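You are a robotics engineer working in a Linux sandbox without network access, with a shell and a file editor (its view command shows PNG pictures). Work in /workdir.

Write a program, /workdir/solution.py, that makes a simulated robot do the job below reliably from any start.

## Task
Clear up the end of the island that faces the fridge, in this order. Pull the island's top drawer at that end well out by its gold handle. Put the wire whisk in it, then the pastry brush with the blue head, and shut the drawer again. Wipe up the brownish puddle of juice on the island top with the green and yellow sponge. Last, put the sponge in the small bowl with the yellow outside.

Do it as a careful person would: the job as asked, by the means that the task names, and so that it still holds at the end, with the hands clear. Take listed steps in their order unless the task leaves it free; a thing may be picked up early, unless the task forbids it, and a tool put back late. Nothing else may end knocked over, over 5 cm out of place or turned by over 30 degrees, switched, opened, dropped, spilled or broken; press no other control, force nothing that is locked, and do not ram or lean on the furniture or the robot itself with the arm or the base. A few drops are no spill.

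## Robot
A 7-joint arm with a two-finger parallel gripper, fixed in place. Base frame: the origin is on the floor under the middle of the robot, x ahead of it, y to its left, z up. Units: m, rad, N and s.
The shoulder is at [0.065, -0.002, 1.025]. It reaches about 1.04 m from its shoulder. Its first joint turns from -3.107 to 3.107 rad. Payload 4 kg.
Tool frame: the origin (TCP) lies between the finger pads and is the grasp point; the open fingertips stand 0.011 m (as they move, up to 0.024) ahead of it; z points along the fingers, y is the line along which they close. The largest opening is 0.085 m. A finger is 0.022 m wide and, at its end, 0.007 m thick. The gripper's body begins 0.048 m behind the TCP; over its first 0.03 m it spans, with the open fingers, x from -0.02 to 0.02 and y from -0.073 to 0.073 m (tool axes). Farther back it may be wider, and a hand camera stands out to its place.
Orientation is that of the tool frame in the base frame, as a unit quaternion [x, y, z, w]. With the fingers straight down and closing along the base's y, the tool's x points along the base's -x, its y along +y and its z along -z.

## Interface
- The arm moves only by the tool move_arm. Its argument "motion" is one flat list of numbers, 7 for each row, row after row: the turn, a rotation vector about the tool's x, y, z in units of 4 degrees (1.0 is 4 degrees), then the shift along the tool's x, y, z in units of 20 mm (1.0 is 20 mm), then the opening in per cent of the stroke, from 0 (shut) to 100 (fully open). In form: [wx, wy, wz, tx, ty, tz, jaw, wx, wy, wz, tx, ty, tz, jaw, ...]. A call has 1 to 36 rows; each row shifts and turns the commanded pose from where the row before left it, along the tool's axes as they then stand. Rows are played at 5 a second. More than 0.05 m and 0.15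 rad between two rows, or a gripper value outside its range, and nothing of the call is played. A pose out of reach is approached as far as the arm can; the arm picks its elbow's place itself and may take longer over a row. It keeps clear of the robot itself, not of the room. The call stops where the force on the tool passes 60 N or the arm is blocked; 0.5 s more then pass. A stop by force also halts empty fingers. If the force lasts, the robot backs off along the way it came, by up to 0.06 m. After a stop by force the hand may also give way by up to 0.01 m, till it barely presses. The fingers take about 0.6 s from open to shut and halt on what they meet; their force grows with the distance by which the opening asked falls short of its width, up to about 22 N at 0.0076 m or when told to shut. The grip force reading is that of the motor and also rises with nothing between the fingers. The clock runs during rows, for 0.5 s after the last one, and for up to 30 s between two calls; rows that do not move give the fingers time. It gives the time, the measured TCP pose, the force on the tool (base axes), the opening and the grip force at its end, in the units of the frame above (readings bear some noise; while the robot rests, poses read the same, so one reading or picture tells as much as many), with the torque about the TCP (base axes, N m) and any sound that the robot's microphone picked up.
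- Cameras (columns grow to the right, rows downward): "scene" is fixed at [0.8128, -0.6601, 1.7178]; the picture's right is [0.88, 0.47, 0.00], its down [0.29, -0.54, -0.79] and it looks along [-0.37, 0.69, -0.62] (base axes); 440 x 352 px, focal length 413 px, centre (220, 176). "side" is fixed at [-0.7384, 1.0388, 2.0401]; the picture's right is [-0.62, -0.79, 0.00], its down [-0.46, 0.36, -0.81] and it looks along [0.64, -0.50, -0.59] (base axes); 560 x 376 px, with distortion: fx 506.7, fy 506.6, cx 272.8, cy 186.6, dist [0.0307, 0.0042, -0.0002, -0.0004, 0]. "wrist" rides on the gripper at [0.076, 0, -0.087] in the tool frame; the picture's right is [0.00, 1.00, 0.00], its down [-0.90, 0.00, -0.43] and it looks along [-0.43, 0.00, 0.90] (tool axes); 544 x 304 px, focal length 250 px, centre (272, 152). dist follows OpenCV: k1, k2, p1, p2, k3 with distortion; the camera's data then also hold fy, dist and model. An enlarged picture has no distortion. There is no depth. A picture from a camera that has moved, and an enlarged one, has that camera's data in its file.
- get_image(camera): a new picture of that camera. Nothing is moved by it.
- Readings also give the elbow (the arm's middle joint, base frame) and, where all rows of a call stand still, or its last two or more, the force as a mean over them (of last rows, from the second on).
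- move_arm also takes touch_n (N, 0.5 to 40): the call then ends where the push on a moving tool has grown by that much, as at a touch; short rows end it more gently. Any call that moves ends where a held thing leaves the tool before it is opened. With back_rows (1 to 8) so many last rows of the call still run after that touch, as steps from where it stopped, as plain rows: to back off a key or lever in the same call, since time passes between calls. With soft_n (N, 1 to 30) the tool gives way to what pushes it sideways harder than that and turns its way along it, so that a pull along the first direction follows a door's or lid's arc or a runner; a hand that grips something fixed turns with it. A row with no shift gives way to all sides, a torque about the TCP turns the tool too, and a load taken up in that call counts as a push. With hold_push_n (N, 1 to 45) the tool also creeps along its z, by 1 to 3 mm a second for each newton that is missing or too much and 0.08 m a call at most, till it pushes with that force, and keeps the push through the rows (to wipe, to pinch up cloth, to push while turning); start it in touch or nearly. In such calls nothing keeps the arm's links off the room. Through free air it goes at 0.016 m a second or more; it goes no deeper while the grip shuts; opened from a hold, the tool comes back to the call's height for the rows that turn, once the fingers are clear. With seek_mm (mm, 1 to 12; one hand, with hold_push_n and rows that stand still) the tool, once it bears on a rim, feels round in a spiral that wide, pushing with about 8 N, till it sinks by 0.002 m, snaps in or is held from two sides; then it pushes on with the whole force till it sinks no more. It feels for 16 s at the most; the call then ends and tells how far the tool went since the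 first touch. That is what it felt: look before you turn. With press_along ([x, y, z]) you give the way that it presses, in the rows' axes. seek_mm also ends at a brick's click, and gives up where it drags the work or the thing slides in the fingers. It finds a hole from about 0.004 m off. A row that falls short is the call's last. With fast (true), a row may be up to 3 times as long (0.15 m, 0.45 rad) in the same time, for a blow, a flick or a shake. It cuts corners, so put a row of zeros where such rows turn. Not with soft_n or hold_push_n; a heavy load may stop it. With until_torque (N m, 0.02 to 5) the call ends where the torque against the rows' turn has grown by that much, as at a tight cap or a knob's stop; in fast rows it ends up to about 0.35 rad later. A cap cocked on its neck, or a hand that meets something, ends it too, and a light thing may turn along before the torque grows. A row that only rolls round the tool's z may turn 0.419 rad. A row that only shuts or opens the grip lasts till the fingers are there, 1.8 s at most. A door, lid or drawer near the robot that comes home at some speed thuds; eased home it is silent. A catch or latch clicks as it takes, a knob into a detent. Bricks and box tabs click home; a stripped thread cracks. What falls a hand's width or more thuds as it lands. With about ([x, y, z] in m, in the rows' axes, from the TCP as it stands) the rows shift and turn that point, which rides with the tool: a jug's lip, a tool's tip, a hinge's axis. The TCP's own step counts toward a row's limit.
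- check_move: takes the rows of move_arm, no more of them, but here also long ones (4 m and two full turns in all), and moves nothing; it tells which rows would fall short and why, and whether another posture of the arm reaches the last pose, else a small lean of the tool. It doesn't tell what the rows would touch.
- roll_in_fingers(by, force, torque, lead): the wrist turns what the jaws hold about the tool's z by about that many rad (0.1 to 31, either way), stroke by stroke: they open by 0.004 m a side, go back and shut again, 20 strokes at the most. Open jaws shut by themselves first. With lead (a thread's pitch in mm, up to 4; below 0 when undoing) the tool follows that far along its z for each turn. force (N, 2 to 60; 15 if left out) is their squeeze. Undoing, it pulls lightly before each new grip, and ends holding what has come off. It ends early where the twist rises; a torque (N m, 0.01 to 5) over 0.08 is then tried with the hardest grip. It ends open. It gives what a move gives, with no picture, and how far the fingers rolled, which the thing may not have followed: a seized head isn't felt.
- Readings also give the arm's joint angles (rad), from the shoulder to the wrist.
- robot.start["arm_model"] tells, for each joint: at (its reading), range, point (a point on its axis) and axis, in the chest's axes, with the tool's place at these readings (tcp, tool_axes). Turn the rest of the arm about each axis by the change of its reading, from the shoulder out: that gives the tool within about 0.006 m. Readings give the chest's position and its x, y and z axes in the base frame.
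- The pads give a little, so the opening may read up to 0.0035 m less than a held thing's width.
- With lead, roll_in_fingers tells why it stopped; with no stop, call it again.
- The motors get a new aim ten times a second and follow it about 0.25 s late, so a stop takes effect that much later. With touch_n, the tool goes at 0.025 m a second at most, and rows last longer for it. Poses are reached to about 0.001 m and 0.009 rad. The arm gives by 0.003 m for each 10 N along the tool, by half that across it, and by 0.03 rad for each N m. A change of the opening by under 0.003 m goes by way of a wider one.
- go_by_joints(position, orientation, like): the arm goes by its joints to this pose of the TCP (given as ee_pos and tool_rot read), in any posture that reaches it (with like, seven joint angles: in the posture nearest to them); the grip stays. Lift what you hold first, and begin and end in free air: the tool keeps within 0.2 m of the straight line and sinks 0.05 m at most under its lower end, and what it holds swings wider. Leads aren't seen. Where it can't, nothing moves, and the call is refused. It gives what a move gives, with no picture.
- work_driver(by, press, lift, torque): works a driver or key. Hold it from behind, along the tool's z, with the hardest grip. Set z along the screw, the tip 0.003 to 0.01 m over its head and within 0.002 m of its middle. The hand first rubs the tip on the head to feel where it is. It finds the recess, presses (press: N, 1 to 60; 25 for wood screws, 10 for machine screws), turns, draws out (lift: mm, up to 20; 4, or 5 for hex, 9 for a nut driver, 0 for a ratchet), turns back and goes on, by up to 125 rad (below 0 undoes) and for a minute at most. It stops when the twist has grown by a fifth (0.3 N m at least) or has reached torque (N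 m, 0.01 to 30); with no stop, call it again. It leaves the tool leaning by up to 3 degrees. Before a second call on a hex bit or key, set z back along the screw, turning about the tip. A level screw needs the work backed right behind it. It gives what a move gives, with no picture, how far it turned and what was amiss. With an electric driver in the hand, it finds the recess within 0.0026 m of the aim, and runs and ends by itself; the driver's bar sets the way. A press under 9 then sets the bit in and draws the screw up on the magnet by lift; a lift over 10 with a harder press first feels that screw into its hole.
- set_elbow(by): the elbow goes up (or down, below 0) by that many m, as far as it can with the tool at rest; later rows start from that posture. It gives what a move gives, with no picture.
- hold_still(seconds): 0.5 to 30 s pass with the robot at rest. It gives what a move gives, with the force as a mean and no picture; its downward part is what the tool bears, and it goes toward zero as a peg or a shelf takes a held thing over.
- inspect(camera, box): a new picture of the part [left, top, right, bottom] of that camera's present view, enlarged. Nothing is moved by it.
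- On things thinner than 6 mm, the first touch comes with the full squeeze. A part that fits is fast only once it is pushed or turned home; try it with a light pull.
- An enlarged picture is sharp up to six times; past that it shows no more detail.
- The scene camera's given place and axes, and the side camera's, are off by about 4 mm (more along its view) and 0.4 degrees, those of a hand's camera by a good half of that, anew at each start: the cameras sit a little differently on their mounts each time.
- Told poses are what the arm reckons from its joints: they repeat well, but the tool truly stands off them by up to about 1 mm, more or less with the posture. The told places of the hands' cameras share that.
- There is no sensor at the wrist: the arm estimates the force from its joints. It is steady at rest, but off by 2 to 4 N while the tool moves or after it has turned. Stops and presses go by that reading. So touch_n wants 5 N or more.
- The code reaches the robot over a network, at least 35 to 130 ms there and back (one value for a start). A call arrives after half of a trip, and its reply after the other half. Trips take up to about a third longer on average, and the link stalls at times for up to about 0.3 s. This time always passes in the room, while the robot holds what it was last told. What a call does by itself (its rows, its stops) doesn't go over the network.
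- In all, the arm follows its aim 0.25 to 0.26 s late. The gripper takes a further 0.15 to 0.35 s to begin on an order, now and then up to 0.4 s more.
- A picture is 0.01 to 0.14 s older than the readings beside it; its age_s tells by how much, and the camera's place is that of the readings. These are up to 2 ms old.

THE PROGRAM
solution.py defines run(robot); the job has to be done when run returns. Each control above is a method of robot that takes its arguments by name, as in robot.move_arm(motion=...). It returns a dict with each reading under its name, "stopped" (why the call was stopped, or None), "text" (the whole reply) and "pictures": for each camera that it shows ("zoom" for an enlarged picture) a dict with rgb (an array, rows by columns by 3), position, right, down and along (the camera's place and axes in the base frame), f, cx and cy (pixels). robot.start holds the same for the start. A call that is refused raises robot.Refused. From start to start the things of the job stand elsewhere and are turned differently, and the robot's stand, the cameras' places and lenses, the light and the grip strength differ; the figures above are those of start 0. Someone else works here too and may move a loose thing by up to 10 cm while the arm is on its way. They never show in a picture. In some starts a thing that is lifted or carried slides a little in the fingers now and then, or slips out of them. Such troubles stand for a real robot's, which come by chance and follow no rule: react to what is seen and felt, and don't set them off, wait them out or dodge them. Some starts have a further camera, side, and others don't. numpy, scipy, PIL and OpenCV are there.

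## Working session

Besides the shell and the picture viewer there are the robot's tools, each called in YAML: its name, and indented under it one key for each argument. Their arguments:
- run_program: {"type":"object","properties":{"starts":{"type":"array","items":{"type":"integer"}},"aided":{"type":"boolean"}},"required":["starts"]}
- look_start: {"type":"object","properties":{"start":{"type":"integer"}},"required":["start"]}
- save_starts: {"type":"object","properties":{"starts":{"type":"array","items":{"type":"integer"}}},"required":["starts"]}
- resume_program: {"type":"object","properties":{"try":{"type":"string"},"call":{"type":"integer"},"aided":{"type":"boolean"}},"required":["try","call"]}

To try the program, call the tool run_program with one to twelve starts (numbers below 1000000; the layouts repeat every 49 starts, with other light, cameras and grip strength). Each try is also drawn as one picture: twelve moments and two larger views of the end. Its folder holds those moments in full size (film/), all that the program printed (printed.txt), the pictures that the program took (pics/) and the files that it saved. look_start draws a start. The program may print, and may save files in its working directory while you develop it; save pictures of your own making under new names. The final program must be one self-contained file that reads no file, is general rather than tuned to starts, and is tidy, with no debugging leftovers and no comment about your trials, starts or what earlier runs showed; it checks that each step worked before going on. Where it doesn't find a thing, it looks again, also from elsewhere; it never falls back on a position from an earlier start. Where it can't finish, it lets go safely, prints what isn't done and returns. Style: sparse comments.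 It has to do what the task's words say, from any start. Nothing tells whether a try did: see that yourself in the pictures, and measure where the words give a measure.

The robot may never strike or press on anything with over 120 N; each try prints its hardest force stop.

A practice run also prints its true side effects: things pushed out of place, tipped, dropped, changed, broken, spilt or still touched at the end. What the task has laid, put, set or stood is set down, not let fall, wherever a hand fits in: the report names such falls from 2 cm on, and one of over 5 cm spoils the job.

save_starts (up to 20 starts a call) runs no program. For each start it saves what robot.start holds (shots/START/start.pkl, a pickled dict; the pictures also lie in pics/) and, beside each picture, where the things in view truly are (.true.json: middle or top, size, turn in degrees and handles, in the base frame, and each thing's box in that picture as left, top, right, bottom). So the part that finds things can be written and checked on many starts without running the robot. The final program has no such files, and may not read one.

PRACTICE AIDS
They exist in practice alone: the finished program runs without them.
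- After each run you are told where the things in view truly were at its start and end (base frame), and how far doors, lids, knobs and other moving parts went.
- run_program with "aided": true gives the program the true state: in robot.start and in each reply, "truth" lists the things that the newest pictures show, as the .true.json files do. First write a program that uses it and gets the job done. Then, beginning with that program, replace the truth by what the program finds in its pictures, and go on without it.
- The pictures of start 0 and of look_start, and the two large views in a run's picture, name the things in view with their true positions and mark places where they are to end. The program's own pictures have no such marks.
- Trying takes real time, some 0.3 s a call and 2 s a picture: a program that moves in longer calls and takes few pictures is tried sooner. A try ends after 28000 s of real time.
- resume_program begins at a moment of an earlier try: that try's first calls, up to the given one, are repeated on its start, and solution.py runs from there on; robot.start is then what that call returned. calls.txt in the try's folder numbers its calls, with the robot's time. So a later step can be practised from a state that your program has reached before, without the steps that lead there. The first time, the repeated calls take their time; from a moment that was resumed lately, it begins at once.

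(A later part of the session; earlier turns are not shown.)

```bash
cd /workdir/dev; cat src/d_things.py; cat src/z_devlog.py; cat mk.sh; cat rbase.py; cat pv.py; cat data.py
```

```text
# ---------------------------------------------------------------- the things' shapes

@dataclass(eq=False)
class Thing:
    """A thing to pick up, in its own axes about the place that its finder gives."""
    name: str
    find: Callable
    shade: Callable     # marks the gripped part in a picture
    span: tuple         # that part's ends,
    width: float        # its width
    height: float       # and the height of its outline
    grips: tuple        # places to grip along it, the best first
    openings: tuple
    squeezed: float     # opening that holds it
    sole: float         # height of the fingertips over its underside
    pitch: float        # best lean of the tool along it
    balls: np.ndarray

    @property
    def middle(self):
        return (self.balls[:, 0].min() + self.balls[:, 0].max()) / 2

    def refind(self, view, surface, sight):
        """A closer fit of the gripped part, or None where it no longer lies as sighted."""
        flat = Map(view, surface, sight.place[2] - surface.top + self.height, 0.001, sight.place, 0.16)
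        shade = np.where(flat.on_top, blur(self.shade(flat), 1.2), np.nan)
        xs, half = np.linspace(*self.span, 40), self.width / 2

        def fit(pose):
            inside = flat.strip(shade, pose, xs, np.linspace(0.001 - half, half - 0.001, 7))
            beside = flat.strip(shade, pose, xs, np.outer([-1, 1], [half + 0.002, half + 0.005]).ravel())
            contrast = inside.mean(0) - beside.mean(0)
            return np.nanmean(contrast) if np.isfinite(contrast).sum() > 10 else 0.0

        angle = np.arctan2(sight.axis @ surface.v, sight.axis @ surface.u)
        found = flat.sighting(*climb(fit, [*flat.grid.half, angle]))
        found.place = at_height(found.place - found.axis * ((found.place - sight.place) @ found.axis), sight.place[2])
        found.axis = unit(at_height(found.axis, sight.axis[2]))
        close = np.linalg.norm(found.place - sight.place) < 0.01 and found.axis @ sight.axis > 0.99
        return found if close and found.score > 0.35 else None

    def resting(self, sight, neighbours):
        """The sighting, raised and tipped where the thing lies across a neighbour."""
        own, props = Balls(self.balls, sight.place, lying(sight.axis)), np.zeros(len(self.balls))
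        for other in neighbours:
            apart, touch = own.centres[:, None] - other.centres, own.radii[:, None] + other.radii
            aside = np.linalg.norm(apart[..., :2], axis=-1)
            rise = np.sqrt(np.maximum(touch ** 2 - aside ** 2, 0)) - apart[..., 2]
            props = np.maximum(props, (rise * (aside < other.radii + 0.002)).max(1))
        x = self.balls[:, 0] - self.grips[0]
        slope = min(np.linspace(-0.4, 0.4, 41), key=lambda k: (props - k * x).max())
        return Sighting(sight.place + UP * (props - slope * self.balls[:, 0]).max(), unit(sight.axis + UP * slope))


WHISK = Thing("whisk", find_whisk, Colours.greyness, (-0.052, 0.052), 0.019, 0.015, (0.025, -0.01), (0.046, 0.032),
              0.0, 0.0015, 10, np.r_[np.linspace([-0.06, 0, 0.0095, 0.0095], [0.06, 0, 0.018, 0.0095], 9),
                                     np.linspace([0.08, 0, 0.02, 0.012], [0.19, 0, 0.028, 0.028], 6)])
BRUSH = Thing("brush", find_brush, Colours.woodenness, (-0.09, 0.04), 0.019, 0.007, (0.0, 0.025, -0.03), (0.046, 0.032),
              0.0, 0.001, 0, np.r_[np.linspace([-0.095, 0, 0.009, 0.009], [0.04, 0, 0.009, 0.009], 10),
                                   np.linspace([0.055, 0.01, 0.009, 0.009], [0.095, 0.01, 0.009, 0.009], 4),
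                                   np.linspace([0.055, -0.01, 0.009, 0.009], [0.095, -0.01, 0.009, 0.009], 4)])
SPONGE = Thing("sponge", find_sponge, Colours.sponginess, (-0.04, 0.04), 0.06, 0.032, (0.0,), (0.085, 0.072),
               0.032, 0.006, 28, np.array([(x, y, 0.016, 0.016) for x in np.linspace(-0.031, 0.031, 5)
                                           for y in (-0.015, 0.015)]))
BOWL_BALLS = np.array([(r * np.cos(a), r * np.sin(a), z, 0.005) for a in np.radians(np.arange(0, 360, 10))
                       for r, z in ((0.072, 0.064), (0.066, 0.046), (0.054, 0.028))])


@dataclass
class Hold:
    """A way to hold a thing: the tool's pose in the thing's axes."""
    thing: Thing
    tcp: np.ndarray
    rot: np.ndarray
    roll: float
    opening: float
    cost: float = 0.0

    def pose(self, place, axes):
        return place + axes @ self.tcp, axes @ self.rot

    def approach(self, sight, distance):
        """The pose so far short of the grip."""
        p, rot = self.pose(sight.place, lying(sight.axis))
        return p + turn(sight.axis, self.roll) @ UP * distance, rot

    def load(self):
        """The thing's balls in the tool frame."""
        return np.c_[(self.thing.balls[:, :3] - self.tcp) @ self.rot, self.thing.balls[:, 3]]

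    def slid(self, view, p, rot):
        """How far the utensil has shifted along itself in the fingers."""
        thing, axes = self.thing, rot @ self.rot.T
        grid = Grid(p + axes @ (thing.height * UP - self.tcp), (0.16, 0.1), 0.001, axes[:, 0], axes[:, 1])
        rgb, seen = view.sample(grid.points)
        rows = np.abs(np.abs(grid.y[:, 0]) - 0.006) < 0.0025
        profile = ((thing.shade(Colours(rgb, seen)) - 0.55) * seen)[rows].mean(0)
        return max(np.arange(-0.08, 0.081, 0.002), key=lambda shift: -100 * abs(shift) + profile[
            (grid.x[0] > thing.span[0] + shift - 0.005) & (grid.x[0] < thing.span[1] + shift + 0.005)].sum())

    def with_hand(self):
        return np.r_[self.load(), hand_balls(self.thing.squeezed or self.thing.width + 0.01)]


def holds(thing, sight, neighbours):
    """For each lean of the tool, the hold that best keeps clear of the neighbours."""
    for flip, pitch, roll in itertools.product((1, -1), (-28, -14, 0, 14, 28, 42), (0, 14, -14, 28, -28)):
        rot = turn([1, 0, 0], roll) @ frame(-UP, np.array([flip, 0, 0])) @ turn([0, 1, 0], pitch)
        clear = []
        for (i, grip), (j, opening) in itertools.product(enumerate(thing.grips), enumerate(thing.openings)):
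            point = np.array([grip, 0, min(thing.height, 0.02)])
            depth = max(Balls(hand_balls(w), point, rot).reach(-UP) for w in (opening, thing.squeezed or thing.width))
            hold = Hold(thing, point + rot[:, 2] * (depth + thing.sole) / rot[2, 2], rot, roll, opening)
            room = Balls(hand_balls(opening), *hold.approach(sight, 0)).room(neighbours)
            hold.cost = (abs(pitch - thing.pitch) / 50 + 0.3 * (pitch < 0) + abs(roll) * (2 - j) / 40
                         + 0.2 * (i + j) + 100 * max(0, 0.008 - room))
            clear += [hold] * bool(room > -0.008)
        if clear:
            yield min(clear, key=lambda hold: hold.cost)


class Drawer:
    """Its parts are measured from the middle of the handle, in the island's axes."""

    FACE, INSIDE, FLOOR = 0.027, 0.048, -0.053

    def __init__(self, island, handle):
        self.island, self.home, self.out = island, handle, 0.0
        self.contents = []

    def handle(self, out=None):
        return self.home - self.island.v * (self.out if out is None else out)

    def box(self, low, high):
        return Box(low, high, self.handle(), self.island.axes)

    def bulk(self):
        return self.box([-0.395, self.FACE, -0.085], [0.395, self.out + self.INSIDE, 0.07])

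    def walls(self):
        return [self.box([-0.395, self.FACE, -0.085], [0.395, self.INSIDE, 0.07]),
                self.box([-0.38, self.INSIDE, -0.06], [0.38, 0.06, 0.04]),
                self.box([-0.38, self.INSIDE, -0.06], [-0.348, 0.6, 0.04]),
                self.box([0.348, self.INSIDE, -0.06], [0.38, 0.6, 0.04]),
                self.island.box([0, 0, -0.03], [3, 1, 0])]

    def gap(self):
        """Width of the slot between the front and the top's edge."""
        return -self.island.local(self.handle())[1] - self.INSIDE

    def floor(self):
        return Island(self.handle() + self.island.axes @ [-0.348, 0.06, self.FLOOR], self.island.u, (0.696, 0.45))

    def free_run(self):
        """How far it can come out before its front meets the robot's pedestal."""
        edge = np.linspace([-0.395, self.FACE, -0.08], [0.395, self.FACE, -0.08], 400) @ self.island.axes.T
        return next((out for out in np.arange(0, 0.46, 0.002) if PLATE.distance(self.handle(out) + edge).min() < 0.001),
                    0.46)

    def inside(self, view):
        """The view, cut down to what shows through the slot."""
        front = [self.handle() + self.island.axes @ [u, self.INSIDE + 0.004, 0.07] for u in (-0.36, 0.36)]
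        for z in (0, -0.03):
            edge = [self.island.point(self.island.local(p)[0], -0.004, z) for p in front]
            view.open = view.open & view.outline(np.array(front + edge))
        return view

    def note_contents(self, view):
        floor = self.floor()
        flat = Map(view, floor, 0.01, 0.003)
        odd = ((np.abs(flat.red) > 0.15) | (np.abs(flat.yellow) > 0.2)) & flat.seen & floor.holds(flat.grid.points, 0.015)
        for blob in blobs(morph(odd, cv2.MORPH_OPEN, 5), 60):
            at = floor.local(flat.grid.points[blob])
            self.contents.append(floor.box(at.min(0) - [0, 0.05, 0.01], at.max(0) + [0, 0.05, 0.03]))


np.set_printoptions(precision=4, suppress=True, linewidth=220)
def log(*a):
    with open('log.txt', 'a') as f: print(*a, file=f)
class Spy:
    def __init__(s, r):
        s.r = r; s.start = r.start; s.Refused = r.Refused; s.n = 0; s.truth = {}; s.tag = ''; s.pics = []; s.extra = None; s.up(r.start)
    def up(s, o):
        if 'ee_pos' in o: s.p = np.array(o['ee_pos']); s.R = Rotation.from_quat(o['tool_rot']).as_matrix()
        for t in o.get('truth', []):
            old = s.truth.get(t['name']); s.truth[t['name']] = t; c = np.array(t.get('centre', 0))
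            if old and 'drawer' not in t['name'] and 'glove' not in t['name'] and np.abs(c - old['centre']).max() > .002:
                log('   MOVED', s.n, t['name'], c, 'by', np.round((c - old['centre']) * 1000), 'in tool', np.round((c - s.p) @ s.R * 1000), t.get('yaw'))
    def save(s):
        import pickle
        pickle.dump(dict(pics=s.pics, truth=s.truth, extra=s.extra), open('meta.pkl', 'wb'))
    def __getattr__(s, name):
        def f(**k):
            opts = {a: b for a, b in k.items() if a not in ('motion', 'position', 'orientation', 'like')}
            try: o = getattr(s.r, name)(**k)
            except s.Refused as e:
                log('REFUSED', name, opts, e); raise
            s.n += 1; s.up(o)
            if 'ee_pos' in o:
                extra = [l for l in o['text'].split('\n') if l.split(':')[0] not in ('time_s','ee_pos','tool_rot','ft_force','moment','gripper_width','grip_force','joint angles','elbow','chest position','chest axes',"joints allow a turn about the tool's z of")]
                log(f"#{s.n} {o['time_s']} {name[:4]}", len(k.get('motion', [])) // 7, opts or '', o['ee_pos'], 'F', o['ft_force'], 'w', o['gripper_width'], o['grip_force'], 'q', np.round(o['joint angles'], 2),
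                    ('dq %.2f' % np.abs(np.array(k['like']) - o['joint angles']).max()) if 'like' in k else '', ' | '.join(extra)[:170])
            elif name == 'check_move': log(f'#{s.n}', name, o['text'][:170])
            else:
                log(f'#{s.n}', name, opts)
                for c, p in o['pictures'].items(): s.pics.append((s.tag, s.n, c, [float(x) for x in p['position']], o.get('truth')))
            return o
        return f
#!/bin/sh
cd /workdir/dev
if [ -z "$1" ]; then cat src/[a-y]_*.py > ../solution.py; else (cat src/[a-z]_*.py rbase.py $2; echo "STEPS=[globals().get('x_'+s,s) for s in '$1'.split()]") > ../solution.py; fi
python3 -m py_compile ../solution.py && rm -rf ../__pycache__
def run(robot):
    import traceback, time
    robot=Spy(robot); j=Job(robot); t0=time.process_time()
    def wrap(o,n,show):
        f=getattr(o,n)
        def g(*a,**k):
            t=time.process_time(); r=f(*a,**k); log('   >',n,show(r),'%.1fs'%(time.process_time()-t)); return r
        setattr(o,n,g)
    S=lambda s: s and (s.place,s.axis,round(float(s.score),2))
    wrap(Hold,'slid',lambda r:round(r,3)); wrap(Thing,'refind',S); wrap(j,'locate',S); wrap(Thing,'resting',lambda s:(round(s.place[2],3),round(s.axis[2],2)))
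    wrap(j,'juice_left',lambda r:None if r is None else (len(r),r.mean(0))); wrap(j,'follow_bowl',lambda r:(r,j.bowl)); wrap(j,'sponge_in_bowl',str)
    wrap(j.arm,'rank',lambda r:(len(r),r and round(float(r[0][0]),2)))
    steps=dict(survey=j.survey,open=j.open_drawer,whisk=lambda:j.stow(WHISK),brush=lambda:j.stow(BRUSH),shut=j.shut_drawer,wipe=j.wipe,bowl=j.put_sponge_away)
    try:
        for name in STEPS:
            robot.tag=name if isinstance(name,str) else 'x'; log('==',robot.tag)
            try: steps[name]() if name in steps else name(j,robot); print(robot.tag,robot.n,end='; ')
            except Exception as e:
                print(robot.tag,'FAILED',repr(e),robot.n); log(traceback.format_exc())
                if name=='survey' or not isinstance(e,Trouble): break
                if name!='wipe': j.let_go()
        print('cpu',round(time.process_time()-t0))
    finally:
        robot.extra=dict(mount=j.mount,island=j.island and (j.island.corner,j.island.u),puddle=j.puddle); robot.save()
from data import *
import sys
ims=[]
for a in sys.argv[3:]:
    d,ns=a.split(':'); P,_=pics(d.replace('_','_start'))
    for n in ns.split(','):
        for k in ([k for k in P if int(n.split('-')[0])<=k<=int(n.split('-')[1])] if '-' in n else [int(n)]):
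            im=loadpic(P[k])['rgb'].copy(); cv2.putText(im,f'{d} #{k}',(3,16),0,.6,(255,0,0),2); ims.append(im)
sheet(ims,int(sys.argv[1]),float(sys.argv[2]))
from common import *
import glob,os,time
exec(''.join(open(f).read() for f in sorted(glob.glob('/workdir/dev/src/[a-y]_*.py'))))
def mkview(path,width=0.085):
    p=loadpic(path); v=View(p)
    Rc=np.c_[-p['down'],p['right'],p['along']]; R=Rc@turn([0,1,0],CAMERA_TILT)
    return v.hide_fingers(p['position']-R@CAMERA_AT,R,width)
def runs(pat='00[89]_*'):
    for d in sorted(glob.glob('/workdir/runs/'+pat)):
        if not os.path.exists(d+'/meta.pkl'): continue
        m=pickle.load(open(d+'/meta.pkl','rb')); fs=sorted(glob.glob(d+'/pics/*_wrist.png'))[1:]
        V={t[0]:mkview(f) for t,f in zip(m['pics'],fs)}
        T=m['truth']; dr=T['left top drawer']; h=np.array(dr['handles'][0]); v=-unit(dr['axis']); u=np.cross(v,UP)
        yield d.split('start')[1],V,T,h,u,v
def sheet(ims,nc,k=1):
    ims=[np.clip(i,0,255).astype(np.uint8) for i in ims]; ims=[np.dstack([i]*3) if i.ndim==2 else i for i in ims]
    h=max(i.shape[0] for i in ims)+2; w=max(i.shape[1] for i in ims)+2; nr=(len(ims)+nc-1)//nc
    M=np.zeros((nr*h,nc*w,3),np.uint8)
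    for j,im in enumerate(ims): M[j//nc*h:j//nc*h+im.shape[0],j%nc*w:j%nc*w+im.shape[1]]=im
    cv2.imwrite('/workdir/dev/v.png',cv2.resize(M[:,:,::-1],None,fx=k,fy=k,interpolation=cv2.INTER_AREA if k<1 else cv2.INTER_NEAREST))
def err(s,t,off=0.):
    if s is None: return '   --    '
    if 'yaw' in t: a=turn(UP,t['yaw'])@[1,0,0]; per=360
    else: c=np.array(t['corners']); a=unit(level(max([c[1]-c[0],c[2]-c[1]],key=np.linalg.norm))); per=180
    d=s.place-(np.array(t['centre'])+a*off); an=(np.degrees(np.arctan2(np.cross(a,s.axis)[2],a@s.axis))+per/2)%per-per/2
    return f"{d@a*1e3:3.0f}{d@np.cross(UP,a)*1e3:3.0f}"+('   ' if 'bowl' in t['name'] else f"{an:4.0f}")+f"({s.score:.2f})"
def cal():
    for (n,V,T,h,u,v),(m,c,uu) in zip(runs(),pickle.load(open('/workdir/dev/cal.pkl','rb'))):
        yield n,{k:x.mounted(m) for k,x in V.items()},T,Island(c,uu)
def pics(d):
    d='/workdir/runs/'+d; m=pickle.load(open(d+'/meta.pkl','rb')); fs=sorted(glob.glob(d+'/pics/*_wrist.png'))[1:]
    return {t[1]:f for t,f in zip([t for t in m['pics'] if t[2]=='wrist'],fs)},m
```

```bash
cd /workdir/dev; sed -n 1,270p src/e_job.py
```

```text
# ---------------------------------------------------------------- the job

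class Job:
    def __init__(self, robot):
        self.robot, self.arm = robot, Arm(robot)
        self.mount = np.zeros(6)
        self.views = [View(picture) for name, picture in robot.start["pictures"].items() if name != "wrist"]
        self.island = self.drawer = self.bowl = self.puddle = self.hold = None
        self.sighted = {}

    # ------------------------------------------------------------ looking

    def surroundings(self):
        """What the arm keeps off on its ways: the island, the low things on it and the tall ones at its back."""
        if self.island is None:
            return [Box([-2, -2, 0], [2, 2, USUAL_TOP + 0.09])]
        box = self.island.box
        return [box([0, 0, -1], [3, 1, 0]), box([0.02, 0.03, 0], [3, 1, 0.055]), box([0, 0.66, 0], [3, 1, 0.24]),
                *([self.drawer.bulk()] if self.drawer else [])]

    def neighbours(self, thing):
        shapes = [Balls(other.balls, sight.place, lying(sight.axis))
                  for other, sight in self.sighted.items() if other is not thing]
        return shapes + ([] if self.bowl is None else [Balls(BOWL_BALLS, self.bowl, np.eye(3))])

    def picture(self):
        view = View(self.robot.get_image(camera="wrist")["pictures"]["wrist"]).mounted(self.mount)
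        if self.hold:
            view.hide(Balls(self.hold.load(), self.arm.p, self.arm.rot))
        return view.hide_fingers(self.arm.p, self.arm.rot, self.arm.width)

    def look_from(self, poses, costs):
        self.arm.opening = STROKE
        self.arm.begin([[pose] for pose in poses], costs, self.surroundings(), 400 // len(poses))
        return self.picture()

    def look(self, target, distance, heading=0, slant=0):
        """A picture of a place on the top, as nearly from this heading and slant as the arm allows."""
        out, poses, costs = unit(level(target - self.arm.chain.shoulder)), [], []
        for lean, yaw in itertools.product((-24, -12, 0, 12, 24, 36), range(-120, 121, 30)):
            poses.append(camera_pose(target, turn(np.cross(out, UP), lean) @ -UP, distance, turn(UP, yaw) @ out))
            costs.append(abs(lean - slant) / 30 + abs(yaw - heading) / 120)
        return self.look_from(poses, costs)

    def search(self, find, near=None, distance=0.36):
        """Look at the place where a thing was, then all over the island's end, till find gives something."""
        stations = [] if near is None else [(near, distance, 0, 0), (near, distance + 0.07, 70, 20)]
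        stations += [(self.island.point(u, v), 0.42, heading, 10)
                     for u, v, heading in ((0.15, 0.4, -40), (0.42, 0.42, 0), (0.45, 0.15, 30), (0.15, 0.13, 0))]
        for station in stations:
            try:
                found = find(self.look(*station))
            except Trouble:
                continue
            if found is not None:
                return found
        return None

    def spot(self, thing, view):
        """Find the thing in the view, and note where its neighbours now are."""
        for other in self.sighted.keys() - {thing}:
            self.sighted[other] = other.find(view, self.island) or self.sighted[other]
        self.follow_bowl(view)
        return thing.find(view, self.island)

    def follow_bowl(self, view):
        """Tells whether the view shows the bowl near its last place."""
        rim = None if self.bowl is None else next(find_rims(view, self.island, self.bowl, 0.2), None)
        if rim:
            self.bowl = rim.place
        return bool(rim)

    def locate(self, thing):
        """Where the thing lies now, from a picture that has it well in the middle."""
        sight = self.sighted.pop(thing, None)
        for _ in range(3):
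            near = sight and sight.place + sight.axis * thing.middle
            sight = self.search(lambda view: self.spot(thing, view), near)
            if sight is None:
                return None
            self.sighted[thing] = sight
            if near is not None and np.linalg.norm(sight.place + sight.axis * thing.middle - near) < 0.06:
                break
        return sight

    def find_bowl(self, view):
        return next((rim.place for rim in find_rims(view, self.island)
                     if rim.score > 0.5 and yellow_outside([view, *self.views], rim.place) > 0.008), None)

    def survey(self):
        """Find the island and the things on it."""
        shoulder = self.arm.chain.shoulder
        guesses = [guess_work_place(view, shoulder) for view in self.views]
        guesses += [at_height(shoulder + turn(UP, a) @ [0.5, 0, 0], USUAL_TOP) for a in (30, -15, 75, -60)]
        for centre in (guess for guess in guesses if guess is not None):
            out = unit(level(centre - shoulder))
            views = [self.look(centre + 0.2 * out, 0.42), self.look(centre - 0.08 * out + 0.15 * np.cross(out, UP), 0.42),
                     self.look(centre, 0.42, 30)]
            self.island = find_island(views, at_height(centre, top_height(views, centre)), shoulder)
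            if self.island:
                break
        else:
            raise Trouble("the island's corner was not found")
        centre = at_height(centre, self.feel_top(views[-1]))
        self.mount = mount_offset(views, centre)
        views = [view.mounted(self.mount) for view in views]
        self.island = Island(at_height(self.island.corner, centre[2]), self.island.u)
        views.append(self.look(self.island.point(0.3, 0.38), 0.42, slant=12))
        self.island = find_island(views, centre, shoulder) or self.island
        self.views += views
        for thing in (WHISK, BRUSH, SPONGE):
            sights = [sight for view in views if (sight := thing.find(view, self.island))]
            if sights:
                self.sighted[thing] = max(sights, key=lambda sight: sight.score)
        self.bowl, self.puddle = self.find_bowl(views[-1]), find_puddle(views[-1], self.island)
        if self.bowl is None:
            self.bowl = self.search(self.find_bowl)

    def feel_top(self, view):
        """The top's height, by a touch on bare stone."""
        arm = self.arm
        for spot in bare_spots(view, self.island):
            rot = frame(-UP, level(spot - arm.chain.shoulder))
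            touch = spot + UP * tip_reach(0)
            ranked = arm.rank([[(touch + UP * 0.09, rot), (touch, rot)]], [0], self.surroundings())
            arm.opening = 0.0
            if not ranked or not arm.travel(ranked[0][2], self.surroundings()):
                continue
            arm.move(touch + UP * 0.04, rot)
            arm.move(touch - UP * 0.025, rot, step=0.002, touch_n=6)
            height, touched = arm.p[2] - tip_reach(0), arm.stopped
            arm.move(touch + UP * 0.09, rot)
            if touched and abs(height - spot[2]) < 0.02:
                return height
        raise Trouble("the island's top was not felt")

    # ------------------------------------------------------------ the drawer

    def find_handle(self, out=0.0):
        island, eyes, marks = self.island, [], []
        for u, dip in ((0.42, 50), (0.42, 25), (0.3, 38), (0.55, 38), (0.42, 15)):
            along = turn(island.u, -dip) @ island.v
            rolls = range(-90, 91, 30)
            poses = [camera_pose(island.point(u, -out - 0.01, -0.11), along, 0.3, turn(along, r) @ UP) for r in rolls]
            try:
                view = self.look_from(poses, [0] * len(poses))
            except Trouble:
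                continue
            mark = find_bar(view, island, out)
            if mark is None:
                continue
            for eye, other in zip(eyes, marks):
                handle, miss = cross_rays([eye, view.position], [other, mark])
                if miss < 0.006 and abs(island.local(handle)[1] + out) < 0.06:
                    return handle
            eyes.append(view.position)
            marks.append(mark)
        raise Trouble("the drawer's handle was not found")

    def slide_drawer(self, goals, stop):
        """Take the handle to the first of these travels that the arm can do, creeping up to a stop expected there."""
        arm, drawer, v = self.arm, self.drawer, self.island.v
        arm.opening, plans = 0.034, []
        for side, dip, yaw in itertools.product((1, -1), (12, 24, 34), (-40, -20, 0, 20, 40)):
            rot = frame(turn(self.island.u, -dip) @ v, side * self.island.u) @ turn([0, 1, 0], yaw)
            depth = max(Balls(hand_balls(w), np.zeros(3), rot).reach(v) for w in (arm.opening, 0.012))
            grip = drawer.handle() - v * max(0, depth + 0.004 - drawer.FACE)
            for goal in goals:
                way = [(grip - rot[:, 2] * 0.08, rot), (grip, rot)]
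                way += between(way[-1], (grip + v * (drawer.out - goal), rot), 3)
                plans.append((way + [(way[-1][0] - rot[:, 2] * 0.04, rot)], goal,
                              abs(dip - 20) / 30 + abs(yaw) / 60 + 15 * abs(goal - goals[0])))
        ways, goals, costs = zip(*plans)
        index = arm.begin(ways, costs, self.surroundings()[:3] if goals[0] < drawer.out else self.surroundings(), 6,
                          self.surroundings())
        (grip, rot), goal, start = ways[index][1], goals[index], drawer.out
        arm.move(grip - rot[:, 2] * 0.035, rot)
        if arm.move(grip, rot, step=0.005, touch_n=8):
            arm.grip(0)
        held = 0.006 < arm.width < 0.02
        if held:
            grip, way = arm.p, np.sign(goal - start)
            creep = abs(goal - stop) < 0.015
            legs = [(stop - way * 0.015, 0.005, 18), (stop + way * 0.012, 0.0015, 7)] if creep else [(goal, 0.005, 18)]
            for out, step, force in legs:
                if way * (out - start) > 0 and not arm.move(grip + v * (start - out), rot, step=step, touch_n=force):
                    break
            if arm.stopped and way > 0:
                arm.move(arm.p + v * 0.0015, rot)
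            drawer.out, held = start + (grip - arm.p) @ v, arm.width > 0.006
        arm.grip(0.034)
        arm.move(arm.p - rot[:, 2] * 0.05, rot)
        return held

    def work_drawer(self, goals, stop):
        for _ in range(3):
            if self.slide_drawer(goals, stop):
                if min(goals) - 0.02 < self.drawer.out < max(goals) + (0.02 if stop else 0.005):
                    return
            else:
                self.drawer.out = max(0, (self.drawer.home - self.find_handle(self.drawer.out)) @ self.island.v)
        raise Trouble(f"the drawer stays {self.drawer.out:.2f} m out")

    def look_into_drawer(self, u=0.36):
        drawer, island = self.drawer, self.island
        target, poses, costs = drawer.floor().point(u, drawer.gap() / 2), [], []
        for lean, yaw in itertools.product((-8, 4, 14), range(0, 360, 30)):
            poses.append(camera_pose(target, turn(island.u, lean) @ -UP, 0.45, turn(UP, yaw) @ island.v))
            costs.append(abs(lean - 4) / 20 + abs(np.sin(np.radians(yaw))))
        return drawer.inside(self.look_from(poses, costs))

    def open_drawer(self):
        self.drawer = Drawer(self.island, self.find_handle())
        stop = self.drawer.free_run()
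        self.work_drawer([min(stop, 0.4)] + [out for out in (0.35, 0.3, 0.25) if out < stop - 0.02], stop)
        if self.drawer.gap() < 0.135:
            raise Trouble(f"it meets the robot's pedestal after {self.drawer.out:.2f} m, which leaves no room for the hand")
        self.drawer.note_contents(self.look_into_drawer())

    def shut_drawer(self):
        self.work_drawer([0.0], 0.0)

    # ------------------------------------------------------------ picking and carrying

    def take(self, thing, onward):
        """Pick the thing up in the hold that suits one of the ways that onward(sight, hold) offers; gives that way."""
        arm = self.arm
        for _ in range(5):
            sight = self.locate(thing)
            if sight is None:
                raise Missing(f"the {thing.name} was not found")
            sight = thing.resting(sight, self.neighbours(thing))
            options = list(holds(thing, sight, self.neighbours(thing)))
            starts = [[hold.approach(sight, 0.08), hold.approach(sight, 0)] for hold in options]
            ranked = arm.rank(starts, [hold.cost for hold in options], self.surroundings(), 6)
            plans = [(options[k], starts[k] + way, options[k].cost + cost)
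                     for _, k, _ in ranked[:12] for way, cost in onward(sight, options[k])]
            arm.opening = thing.openings[0]
            hold, way, _ = plans[arm.begin([p[1] for p in plans], [p[2] for p in plans], self.surroundings(), 5)]
            sight = thing.refind(self.picture(), self.island, sight)
            if sight is None:
                continue
            arm.opening = hold.opening
            if arm.move(*hold.approach(sight, 0.04)) and arm.move(*hold.approach(sight, 0), step=0.005, touch_n=8):
                arm.grip(thing.squeezed)
                if self.feels(thing) and (thing is SPONGE or abs(hold.slid(self.picture(), arm.p, arm.rot)) < 0.03):
                    self.hold = hold
                    return way[2:]
                arm.grip(hold.opening)
            arm.move(*hold.approach(sight, 0.08))
        raise Trouble(f"the {thing.name} could not be gripped")

    def feels(self, thing):
        if thing.squeezed:
            return self.arm.width > thing.squeezed + 0.0007
        return abs(self.arm.width - thing.width) < 0.007

    def check_hold(self):
        """Raises Slipped where the thing is gone, and notes where it was lost."""
        hold, arm = self.hold, self.arm
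        if not self.feels(hold.thing):
            axes = arm.rot @ hold.rot.T
            self.sighted[hold.thing] = Sighting(at_height(arm.p - axes @ hold.tcp, self.island.top), unit(level(axes[:, 0])))
            self.hold = None
            raise Slipped(f"the {hold.thing.name} slipped out")

    def carry(self, way, step=0.03, **options):
        arrived = self.arm.follow(way, step, **options)
```

```bash
cd /workdir/dev; sed -n 270,520p src/e_job.py
```

```text
        arrived = self.arm.follow(way, step, **options)
        self.check_hold()
        if not arrived:
            raise Trouble(f"the arm was stopped while carrying the {self.hold.thing.name}")

    def let_go(self):
        """Set down what is held on whatever is below, and lift the hand clear."""
        arm = self.arm
        if self.hold:
            arm.move(at_height(arm.p, self.island.top - 0.16), step=0.005, touch_n=6)
            arm.grip(self.hold.thing.width + 0.012)
            self.hold = None
        if self.island and arm.p[2] < self.island.top + 0.1:
            arm.move(at_height(arm.p, self.island.top + 0.11))

    def persist(self, action):
        """Try again after a slip or a stop."""
        for left in range(4, -1, -1):
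            try:
                return action()
            except Trouble as trouble:
                if not left or isinstance(trouble, Missing):
                    raise
                self.let_go()

    # ------------------------------------------------------------ the utensils

    def ways_into_drawer(self, sight, hold):
        """Ways that lay the utensil along the slot. A leaning hand lays it farther back, which leaves more room."""
        island, drawer, thing = self.island, self.drawer, hold.thing
        floor, gap, balls = drawer.floor(), drawer.gap(), hold.with_hand()
        lanes = [gap / 2] if gap < 0.2 else [0.085, gap - 0.09]
        for side in (1, -1):
            berths = []
            for lean, u, lane in itertools.product((0, 14), np.arange(0.045, 0.32, 0.035), lanes):
                axes = turn(island.u, lean) @ lying(side * island.u) @ turn([1, 0, 0], -hold.roll)
                p, rot = hold.pose(floor.point(u + np.ptp(thing.balls[:, 0]) / 2 - side * thing.middle, 0), axes)
                knuckles = island.local(p - 0.068 * rot[:, 2])
                gate = p + island.axes @ [0, -lane - knuckles[1], -0.038 - knuckles[2]]
                hand = Balls(balls, gate, rot)
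                rise, sink = island.top + 0.03 + hand.reach(-UP), -floor.top - hand.reach(-UP)
                down = gate + sink * (0.4 * island.v * (gap < 0.2) - UP)
                room = min(hand.room(drawer.walls(), rise * UP), hand.room(drawer.walls(), down - gate))
                if room > 0.001:
                    cost = 30 * max(0, 0.02 - room) + 60 * max(0, 0.012 - Balls(balls, down, rot).room(drawer.contents))
                    cost += lane + (0.4 * (lean > 0) if thing is BRUSH else 0.4 * (lean == 0 and gap < 0.2) + u)
                    berths.append((cost, [(gate + rise * UP, rot), (gate, rot), (down, rot)]))
            for cost, descent in sorted(berths, key=lambda berth: berth[0])[:8]:
                (over, rot), lift = descent[0], hold.approach(sight, 0.03)
                edge = over + island.v * (0.07 - island.local(over)[1])
                way, rise = self.clear_over(hold, [lift, *between(lift, (edge, rot), 3), descent[0]])
                yield way + descent[1:], cost + 5 * rise

    def clear_over(self, hold, way):
        """The way, raised just so far that the held thing passes over the others, and by how much."""
        load, neighbours = hold.load(), self.neighbours(hold.thing)
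        centres = np.array([Balls(load, *pose).centres for a, b in zip(way, way[1:]) for pose in between(a, b, 5)])
        rise = next((z for z in (0, 0.016, 0.035) if clearance(centres + UP * z, load[:, 3], neighbours).min() > 0.011),
                    0.055)
        return [(p + UP * rise, rot) for p, rot in way], rise

    def lay_in_drawer(self, thing):
        arm = self.arm
        way = self.take(thing, self.ways_into_drawer)
        hold = self.hold
        self.carry([(way[0][0], arm.rot)], step=0.015)
        self.carry(way[1:-2])
        rot = way[-1][1]
        axes, slid = rot @ hold.rot.T, hold.slid(self.picture(), arm.p, arm.rot)
        over, gate, down = (p - axes[:, 0] * slid for p, _ in way[-3:])
        if abs(slid) < 0.05:
            arm.follow([(over, rot), (gate, rot), (down, rot), (down - 0.008 * UP, rot)], step=0.005, touch_n=7)
        laid = self.feels(thing) and arm.p[2] < down[2] + 0.018
        if laid:
            self.drawer.contents.append(Balls(thing.balls, way[-1][0] - axes @ hold.tcp, axes))
            arm.grip(thing.width + 0.011)
            self.hold = None
            del self.sighted[thing]
        arm.follow([(gate, rot)] * bool(arm.p[2] < gate[2]) + [(over, rot)], step=0.02)
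        if not laid:
            self.carry(way[-4::-1])
            raise Trouble(f"the {thing.name} does not go into the drawer")

    def stow(self, thing):
        try:
            self.persist(lambda: self.lay_in_drawer(thing))
        except Missing:
            pass
        if not any(thing.find(self.look_into_drawer(u), self.drawer.floor()) for u in (0.25, 0.45)):
            raise Trouble(f"the {thing.name} is not seen in the drawer")

    # ------------------------------------------------------------ the sponge

    def facing(self, hold, place, yaw):
        """Axes of the sponge at which the hand leans back toward the robot, but for yaw."""
        out = turn(UP, yaw) @ level(place - self.arm.chain.shoulder)
        return lying(out) @ lying(level(hold.rot[:, 2] + 0.1 * hold.rot[:, 0])).T

    def ways_into_bowl(self, hold, start):
        """The sponge is tipped along the bowl's curve where the hand must lean more to reach it."""
        rim = [Balls(BOWL_BALLS, self.bowl, np.eye(3))]
        across = np.cross(self.bowl - self.arm.chain.shoulder, UP)
        for yaw, tip, short in itertools.product((0, -35, 35), (0, 12, 24, 36), (0.002, 0.014)):
            tilt = turn(across, tip)
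            p, rot = hold.pose(self.bowl + UP * (BOWL_RADIUS + short) - 0.048 * tilt @ UP,
                               tilt @ self.facing(hold, self.bowl, yaw))
            room = min(Balls(hand_balls(width), p, rot).room(rim, 0.06 * UP) for width in (SPONGE.squeezed, 0.07))
            over = p + UP * (self.bowl[2] + BOWL_HEIGHT + 0.018 + Balls(hold.with_hand(), p, rot).reach(-UP))
            high = (at_height(start[0], self.bowl[2] + BOWL_HEIGHT + 0.018 + hold.tcp[2]), start[1])
            if room > 0:
                yield ([high, *between(high, (over, rot), 3), (p, rot)],
                       abs(yaw) / 200 + tip / 40 + 30 * short + 60 * max(0, 0.008 - room))

    def ways_with_sponge(self, sight, hold):
        lift, centre = hold.approach(sight, 0.03), sight.place if self.puddle is None else self.puddle.mean(0)
        way = [lift, *between(lift, hold.pose(centre, self.facing(hold, centre, 0)), 3)]
        if self.bowl is None:
            return [(way, 0)]
        return [(way + onward, cost) for onward, cost in self.ways_into_bowl(hold, way[-1])]

    def take_sponge(self):
        if not self.hold:
            self.take(SPONGE, self.ways_with_sponge)
            self.carry([(self.arm.p + 0.025 * UP, self.arm.rot)], step=0.015)

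    def best_of(self, plans):
        """Of plans (way, cost, ...), the best that the arm can go from where it is."""
        ranked = self.arm.rank([plan[0] for plan in plans], [plan[1] for plan in plans], self.surroundings(), stay=True)
        if not ranked:
            raise Trouble("the arm finds no way there")
        return plans[ranked[0][1]]

    def skim(self, pose):
        """A low way for the held thing to this pose, and how far it had to be raised."""
        here = (self.arm.p, self.arm.rot)
        way, rise = self.clear_over(self.hold, [here, *between(here, pose, 3)])
        return way + [pose], rise

    def scrub(self, juice, depth):
        """Draw the sponge broadside to and fro over the points, in overlapping lanes."""
        hold, centre, plans = self.hold, at_height(juice.mean(0), self.island.top), []
        for yaw, overrun in itertools.product(range(-90, 91, 30), (0.015, 0.0)):
            axes, corners = self.facing(hold, centre, yaw), []
            x, y, _ = ((juice - centre) @ axes).T
            spread = max(np.ptp(x) - 0.05, 0)
            for k, lane in enumerate((x.min() + x.max() + np.linspace(-spread, spread, int(np.ceil(spread / 0.05)) + 1)) / 2):
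                ys = y[np.abs(x - lane) < max(0.04, np.abs(x - lane).min() + 0.001)]
                corners += [(lane, end, -depth) for end in (ys.min() - overrun, ys.max() + overrun)[::(-1) ** k]]
            strokes = [hold.pose(centre + axes @ corner, axes) for corner in corners]
            room = min(Balls(hold.with_hand(), *a).room(self.neighbours(SPONGE), b[0] - a[0])
                       for a, b in zip(strokes, strokes[1:]))
            way, rise = self.skim((strokes[0][0] + 0.02 * UP, strokes[0][1]))
            turning = Rotation.from_matrix(self.arm.rot.T @ strokes[0][1]).magnitude()
            plans.append((way + strokes[:2] + strokes[-2:],
                          0.2 * turning + 10 * rise - 30 * overrun + 100 * max(0, 0.015 - room), way, strokes))
        _, _, way, strokes = self.best_of(plans)
        self.carry(way)
        self.carry(strokes + [(strokes[-1][0] + 0.025 * UP, strokes[-1][1])], step=0.012)

    def juice_left(self, before):
        """Points that are still brown, but for the stone's own specks. The hand is held aside to see them."""
        hold, centre = self.hold, at_height(self.puddle.mean(0), self.island.top)
        grid = before.grid
        from_puddle = spatial.cKDTree(self.puddle).query(grid.points)[0]
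        specks = morph(before.juice() & (from_puddle > 0.004), cv2.MORPH_DILATE, 5)
        unseen, left = from_puddle < 0.045, np.zeros(grid.x.shape, bool)
        stands = [(0.0, 0.135, 0.06), (0.0, -0.135, 0.06), (-0.1, 0.0, 0.09)]
        while stands and (unseen & (from_puddle < 0.03)).sum() * grid.step ** 2 > 0.001:
            axes, plans = lying(level(self.arm.rot @ hold.rot[0])), []
            for stand in stands:
                pose = hold.pose(centre + axes @ stand, axes)
                way, rise = self.skim(pose)
                plans.append((way[:-1], 10 * (rise + stand[2]) + np.linalg.norm(pose[0] - self.arm.p), stand))
            way, _, stand = self.best_of(plans)
            stands.remove(stand)
            self.carry(way)
            flat = Map(self.picture(), self.island, 0.001, grid.step, centre, 0.16)
            left |= flat.juice() & unseen
            unseen &= ~flat.seen
        drops = blobs(morph(left & ~specks, cv2.MORPH_OPEN, 3), 20)
        return grid.points[np.any(drops, 0)] if drops else None

    def wipe(self):
        def puddle_in(view):
            puddle = find_puddle(view, self.island)
            return None if puddle is None else (puddle, view)

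        found = self.search(puddle_in, None if self.puddle is None else self.puddle.mean(0), 0.3)
        if found is None and self.puddle is None:
            raise Missing("the puddle was not found")
        self.puddle, view = found or (self.puddle, self.views[-1])
        before, juice = Map(view, self.island, 0.001, 0.0015, self.puddle.mean(0), 0.16), self.puddle

        def one_round():
            self.take_sponge()
            self.scrub(juice, depth)
            return self.juice_left(before)

        for depth in (0.0, 0.001, 0.002, 0.003):
            juice = self.persist(one_round)
            if juice is None:
                return
        raise Trouble("some juice is left")

    def sponge_in_bowl(self):
        view = self.look(self.bowl, 0.34, slant=12)
        self.follow_bowl(view)
        flat = Map(view, self.island, 0.055, 0.002, self.bowl, 0.2)
        off_centre = np.hypot(flat.grid.x, flat.grid.y)
        return any((off_centre[blob] < BOWL_RADIUS).mean() > 0.95
                   for blob in blobs(morph(flat.sponginess() & flat.seen, cv2.MORPH_OPEN, 7), 400))

    def lay_in_bowl(self):
        arm = self.arm
        if not self.hold and self.sponge_in_bowl():
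            return
        self.take_sponge()
        for aside in (0.0, 0.07, -0.07, 0.0, 0.0):
            bowl, (way, _) = self.bowl, self.best_of(list(self.ways_into_bowl(self.hold, (arm.p, arm.rot))))
            over, rot = way[-2]
            self.carry(way[:-1])
            seen = self.follow_bowl(self.picture())
            if seen and np.linalg.norm(self.bowl - bowl) < 0.012:
                break
            if not seen:
                self.carry([(over - 0.12 * rot[:, 2] + aside * rot[:, 1], rot)])
                self.follow_bowl(self.picture())
        else:
            raise Missing("the bowl is not where it was")
        arm.follow([(p + self.bowl - bowl, rot) for p, _ in way[-2:]], step=0.005, touch_n=6)
        arm.grip(0.07)
        self.hold = None
        arm.move(over + 0.03 * UP, rot, step=0.02)
        if not self.sponge_in_bowl():
            raise Trouble("the sponge is not seen in the bowl")

    def put_sponge_away(self):
        if self.bowl is None:
            raise Missing("the yellow bowl was not found")
        self.persist(self.lay_in_bowl)
```

```bash
cd /workdir/runs/015_start8; ls; sed 's/ q \[[^]]*\]//; s/stopped in row.*asked/TOUCH/; s/; the commanded.*//; s/mean force.*//' log.txt | sed -n '/== wipe/,$p' | cut -c1-220
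```

```text
calls.txt
film
film.png
log.txt
meta.pkl
pics
printed.txt
solution.py
== wipe
   > rank (27, 0.04) 0.2s
#16 43.6 move 4  [0.4099, 0.5747, 1.1031] F [0.6, 1.4, 0.4] w 0.0852 0.1  
#17 get_image {'camera': 'wrist'}
   > rank (25, 0.45) 0.1s
#18 46.0 move 8  [0.227, 0.5121, 1.1633] F [0.9, 0.9, 0.6] w 0.0852 0.1  
#19 get_image {'camera': 'wrist'}
   > follow_bowl (False, array([0.4496, 0.8135, 0.9097])) 0.1s
   > locate (array([0.2154, 0.5533, 0.9097]), array([0.7502, 0.6612, 0.    ]), 0.98) 1.9s
   > resting (np.float64(0.91), np.float64(0.0)) 0.0s
   > rank (37, 0.58) 0.2s
   > rank (16, 1.23) 0.7s
#20 52.8 move 11  [0.21, 0.5493, 1.0196] F [0.8, 0.5, 0.2] w 0.0852 0.0  
#21 55.4 go_b 0  [0.2112, 0.5499, 1.0197] F [0.3, 0.4, -0.9] w 0.0852 0.0 dq 0.04 
#22 get_image {'camera': 'wrist'}
   > refind (array([0.2157, 0.553 , 0.9097]), array([0.7481, 0.6636, 0.    ]), 0.82) 0.1s
#23 56.7 move 2  [0.2116, 0.5489, 0.9801] F [1.6, 0.5, 1.3] w 0.0852 0.1  
#24 58.8 move 8 {'touch_n': 8} [0.2121, 0.5493, 0.9406] F [-0.1, -0.3, -0.8] w 0.0852 0.0  
   MOVED 25 sponge [0.217 0.555 0.926] by [1. 2. 0.] in tool [-2. -0. 20.] None
#25 60.8 move 2  [0.2114, 0.5499, 0.9444] F [-0.2, -0.3, 3.7] w 0.0339 10.4  
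   MOVED 26 sponge [0.218 0.555 0.943] by [ 1.  0. 17.] in tool [-4. -1. 24.] None
#26 61.7 move 2  [0.2124, 0.5492, 0.9657] F [-0.1, 1.0, -2.2] w 0.0336 8.1  
   > rank (9, -0.27) 0.1s
   MOVED 27 sponge [0.436 0.556 0.937] by [218.   1.  -6.] in tool [-4. -1. 24.] None
#27 64.8 move 11  [0.4297, 0.5514, 0.9599] F [-1.8, 0.1, -1.2] w 0.0336 7.8  
   MOVED 28 sponge [0.478 0.578 0.942] by [42. 22.  5.] in tool [-3. -1. 24.] None
#28 70.8 move 27  [0.4709, 0.5729, 0.9649] F [-0.2, 0.3, -1.3] w 0.0336 8.4  
   > rank (3, 0.81) 0.1s
   MOVED 29 sponge [0.496 0.494 0.978] by [ 18. -84.  36.] in tool [-4. -1. 24.] None
#29 72.8 move 7  [0.4896, 0.4891, 1.001] F [-0.9, 0.8, -1.4] w 0.0336 7.9  
#30 get_image {'camera': 'wrist'}
   > rank (2, 1.2) 0.0s
   MOVED 31 sponge [0.346 0.563 1.006] by [-151.   70.   29.] in tool [-3. -1. 25.] None
#31 74.9 move 7  [0.3388, 0.558, 1.0297] F [0.4, -1.1, -1.5] w 0.0336 8.4  
#32 get_image {'camera': 'wrist'}
   > rank (1, 3.78) 0.1s
   MOVED 33 sponge [0.366 0.73  1.011] by [ 21. 167.   5.] in tool [-4. -1. 24.] None
#33 77.7 move 8  [0.3596, 0.7252, 1.0345] F [-0.4, 0.7, -0.1] w 0.0336 8.3  
#34 get_image {'camera': 'wrist'}
   > juice_left None 0.4s
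== bowl
   > rank (5, 2.49) 0.1s
   MOVED 35 sponge [0.456 0.833 1.018] by [ 90. 103.   7.] in tool [-3. -1. 25.] None
#35 79.9 move 7  [0.4493, 0.8164, 1.0356] F [0.0, 1.0, -1.4] w 0.0336 7.8  
#36 get_image {'camera': 'wrist'}
   > follow_bowl (False, array([0.4496, 0.8135, 0.9097])) 0.1s
   MOVED 37 sponge [0.418 0.746 1.091] by [-38. -87.  73.] in tool [-3. -1. 25.] None
#37 81.8 move 5  [0.4109, 0.7296, 1.1089] F [0.3, -0.3, -0.2] w 0.0336 8.0  
#38 get_image {'camera': 'wrist'}
   > follow_bowl (False, array([0.4496, 0.8135, 0.9097])) 0.1s
   > rank (5, 1.02) 0.1s
   MOVED 39 sponge [0.457 0.832 1.017] by [ 39.  86. -74.] in tool [-3. -1. 25.] None
#39 84.4 move 9  [0.4506, 0.8154, 1.0341] F [-0.2, 0.0, -0.7] w 0.0336 8.2  
#40 get_image {'camera': 'wrist'}
   > follow_bowl (False, array([0.4496, 0.8135, 0.9097])) 0.1s
   MOVED 41 sponge [0.479 0.716 1.093] by [  21. -116.   76.] in tool [-3. -1. 25.] None
#41 86.2 move 5  [0.4726, 0.6998, 1.1106] F [0.7, 0.3, -1.0] w 0.0336 7.9  
#42 get_image {'camera': 'wrist'}
   > follow_bowl (True, array([0.4476, 0.8155, 0.9097])) 0.0s
   > rank (5, 1.03) 0.1s
   MOVED 43 sponge [0.455 0.834 1.017] by [-24. 118. -76.] in tool [-3. -2. 25.] None
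#43 88.9 move 9  [0.449, 0.8173, 1.0346] F [2.0, 1.7, -0.9] w 0.0336 8.2  
#44 get_image {'camera': 'wrist'}
   > follow_bowl (False, array([0.4476, 0.8155, 0.9097])) 0.1s
   MOVED 45 sponge [0.351 0.778 1.09 ] by [-104.  -56.   73.] in tool [-3. -1. 25.] None
#45 90.6 move 5  [0.344, 0.7615, 1.1077] F [0.0, 1.6, -2.0] w 0.0336 8.1  
#46 get_image {'camera': 'wrist'}
   > follow_bowl (True, array([0.4496, 0.8135, 0.9097])) 0.0s
   > rank (5, 1.01) 0.1s
   MOVED 47 sponge [0.457 0.834 1.019] by [106.  56. -71.] in tool [-3. -1. 25.] None
#47 93.3 move 9  [0.4502, 0.8172, 1.0363] F [0.3, -0.2, -1.1] w 0.0336 7.6  
#48 get_image {'camera': 'wrist'}
   > follow_bowl (False, array([0.4496, 0.8135, 0.9097])) 0.1s
   MOVED 49 sponge [0.416 0.746 1.093] by [-41. -88.  74.] in tool [-3. -1. 25.] None
#49 95.8 move 5  [0.4095, 0.7294, 1.1104] F [2.2, -0.1, -0.6] w 0.0336 8.2  
#50 get_image {'camera': 'wrist'}
   > follow_bowl (False, array([0.4496, 0.8135, 0.9097])) 0.1s
   > rank (5, 1.02) 0.0s
   MOVED 51 sponge [0.457 0.833 1.018] by [ 41.  87. -75.] in tool [-3. -2. 25.] None
#51 99.2 move 9  [0.4508, 0.8159, 1.0357] F [0.7, 0.0, -0.5] w 0.0336 8.7  
#52 get_image {'camera': 'wrist'}
   > follow_bowl (False, array([0.4496, 0.8135, 0.9097])) 0.1s
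   MOVED 53 sponge [0.417 0.747 1.091] by [-41. -86.  73.] in tool [-2. -1. 25.] None
#53 101.0 move 5  [0.4101, 0.7299, 1.1084] F [0.2, 0.1, -0.4] w 0.0336 8.3  
#54 get_image {'camera': 'wrist'}
   > follow_bowl (False, array([0.4496, 0.8135, 0.9097])) 0.1s
Traceback (most recent call last):
  File "solution.py", line 1530, in run
    try: steps[name]() if name in steps else name(j,robot); print(robot.tag,robot.n,end='; ')
         ~~~~~~~~~~~^^
  File "solution.py", line 1479, in put_sponge_away
    self.persist(self.lay_in_bowl)
    ~~~~~~~~~~~~^^^^^^^^^^^^^^^^^^
  File "solution.py", line 1259, in persist
    return action()
  File "solution.py", line 1468, in lay_in_bowl
    raise Missing("the bowl is not where it was")
<run_path>.Missing: the bowl is not where it was

   MOVED 55 sponge [0.417 0.746 0.993] by [  0.  -1. -98.] in tool [-1. -1. 22.] None
#55 106.4 move 36 {'touch_n': 6} [0.4104, 0.7306, 1.0077] F [-0.3, -1.6, 2.5] w 0.0339 9.1  TOUCH
   MOVED 56 sponge [0.371 0.653 0.926] by [-46. -93. -67.] in tool [-116.   -3.  -19.] None
#56 108.0 move 2  [0.4106, 0.7304, 1.0052] F [-0.3, 0.4, -0.4] w 0.072 0.0  
#57 108.7 move 1  [0.4109, 0.7299, 1.0192] F [-0.4, -0.7, -1.1] w 0.072 0.1  
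```

```bash
cd /workdir/dev; python3 pv.py 3 0.8 015_8:17,19,22,30,32,34,36,38,42; cat ../runs/015_start8/printed.txt
```

```text
survey 15; wipe 34; bowl FAILED Missing('the bowl is not where it was') 54
cpu 25
```

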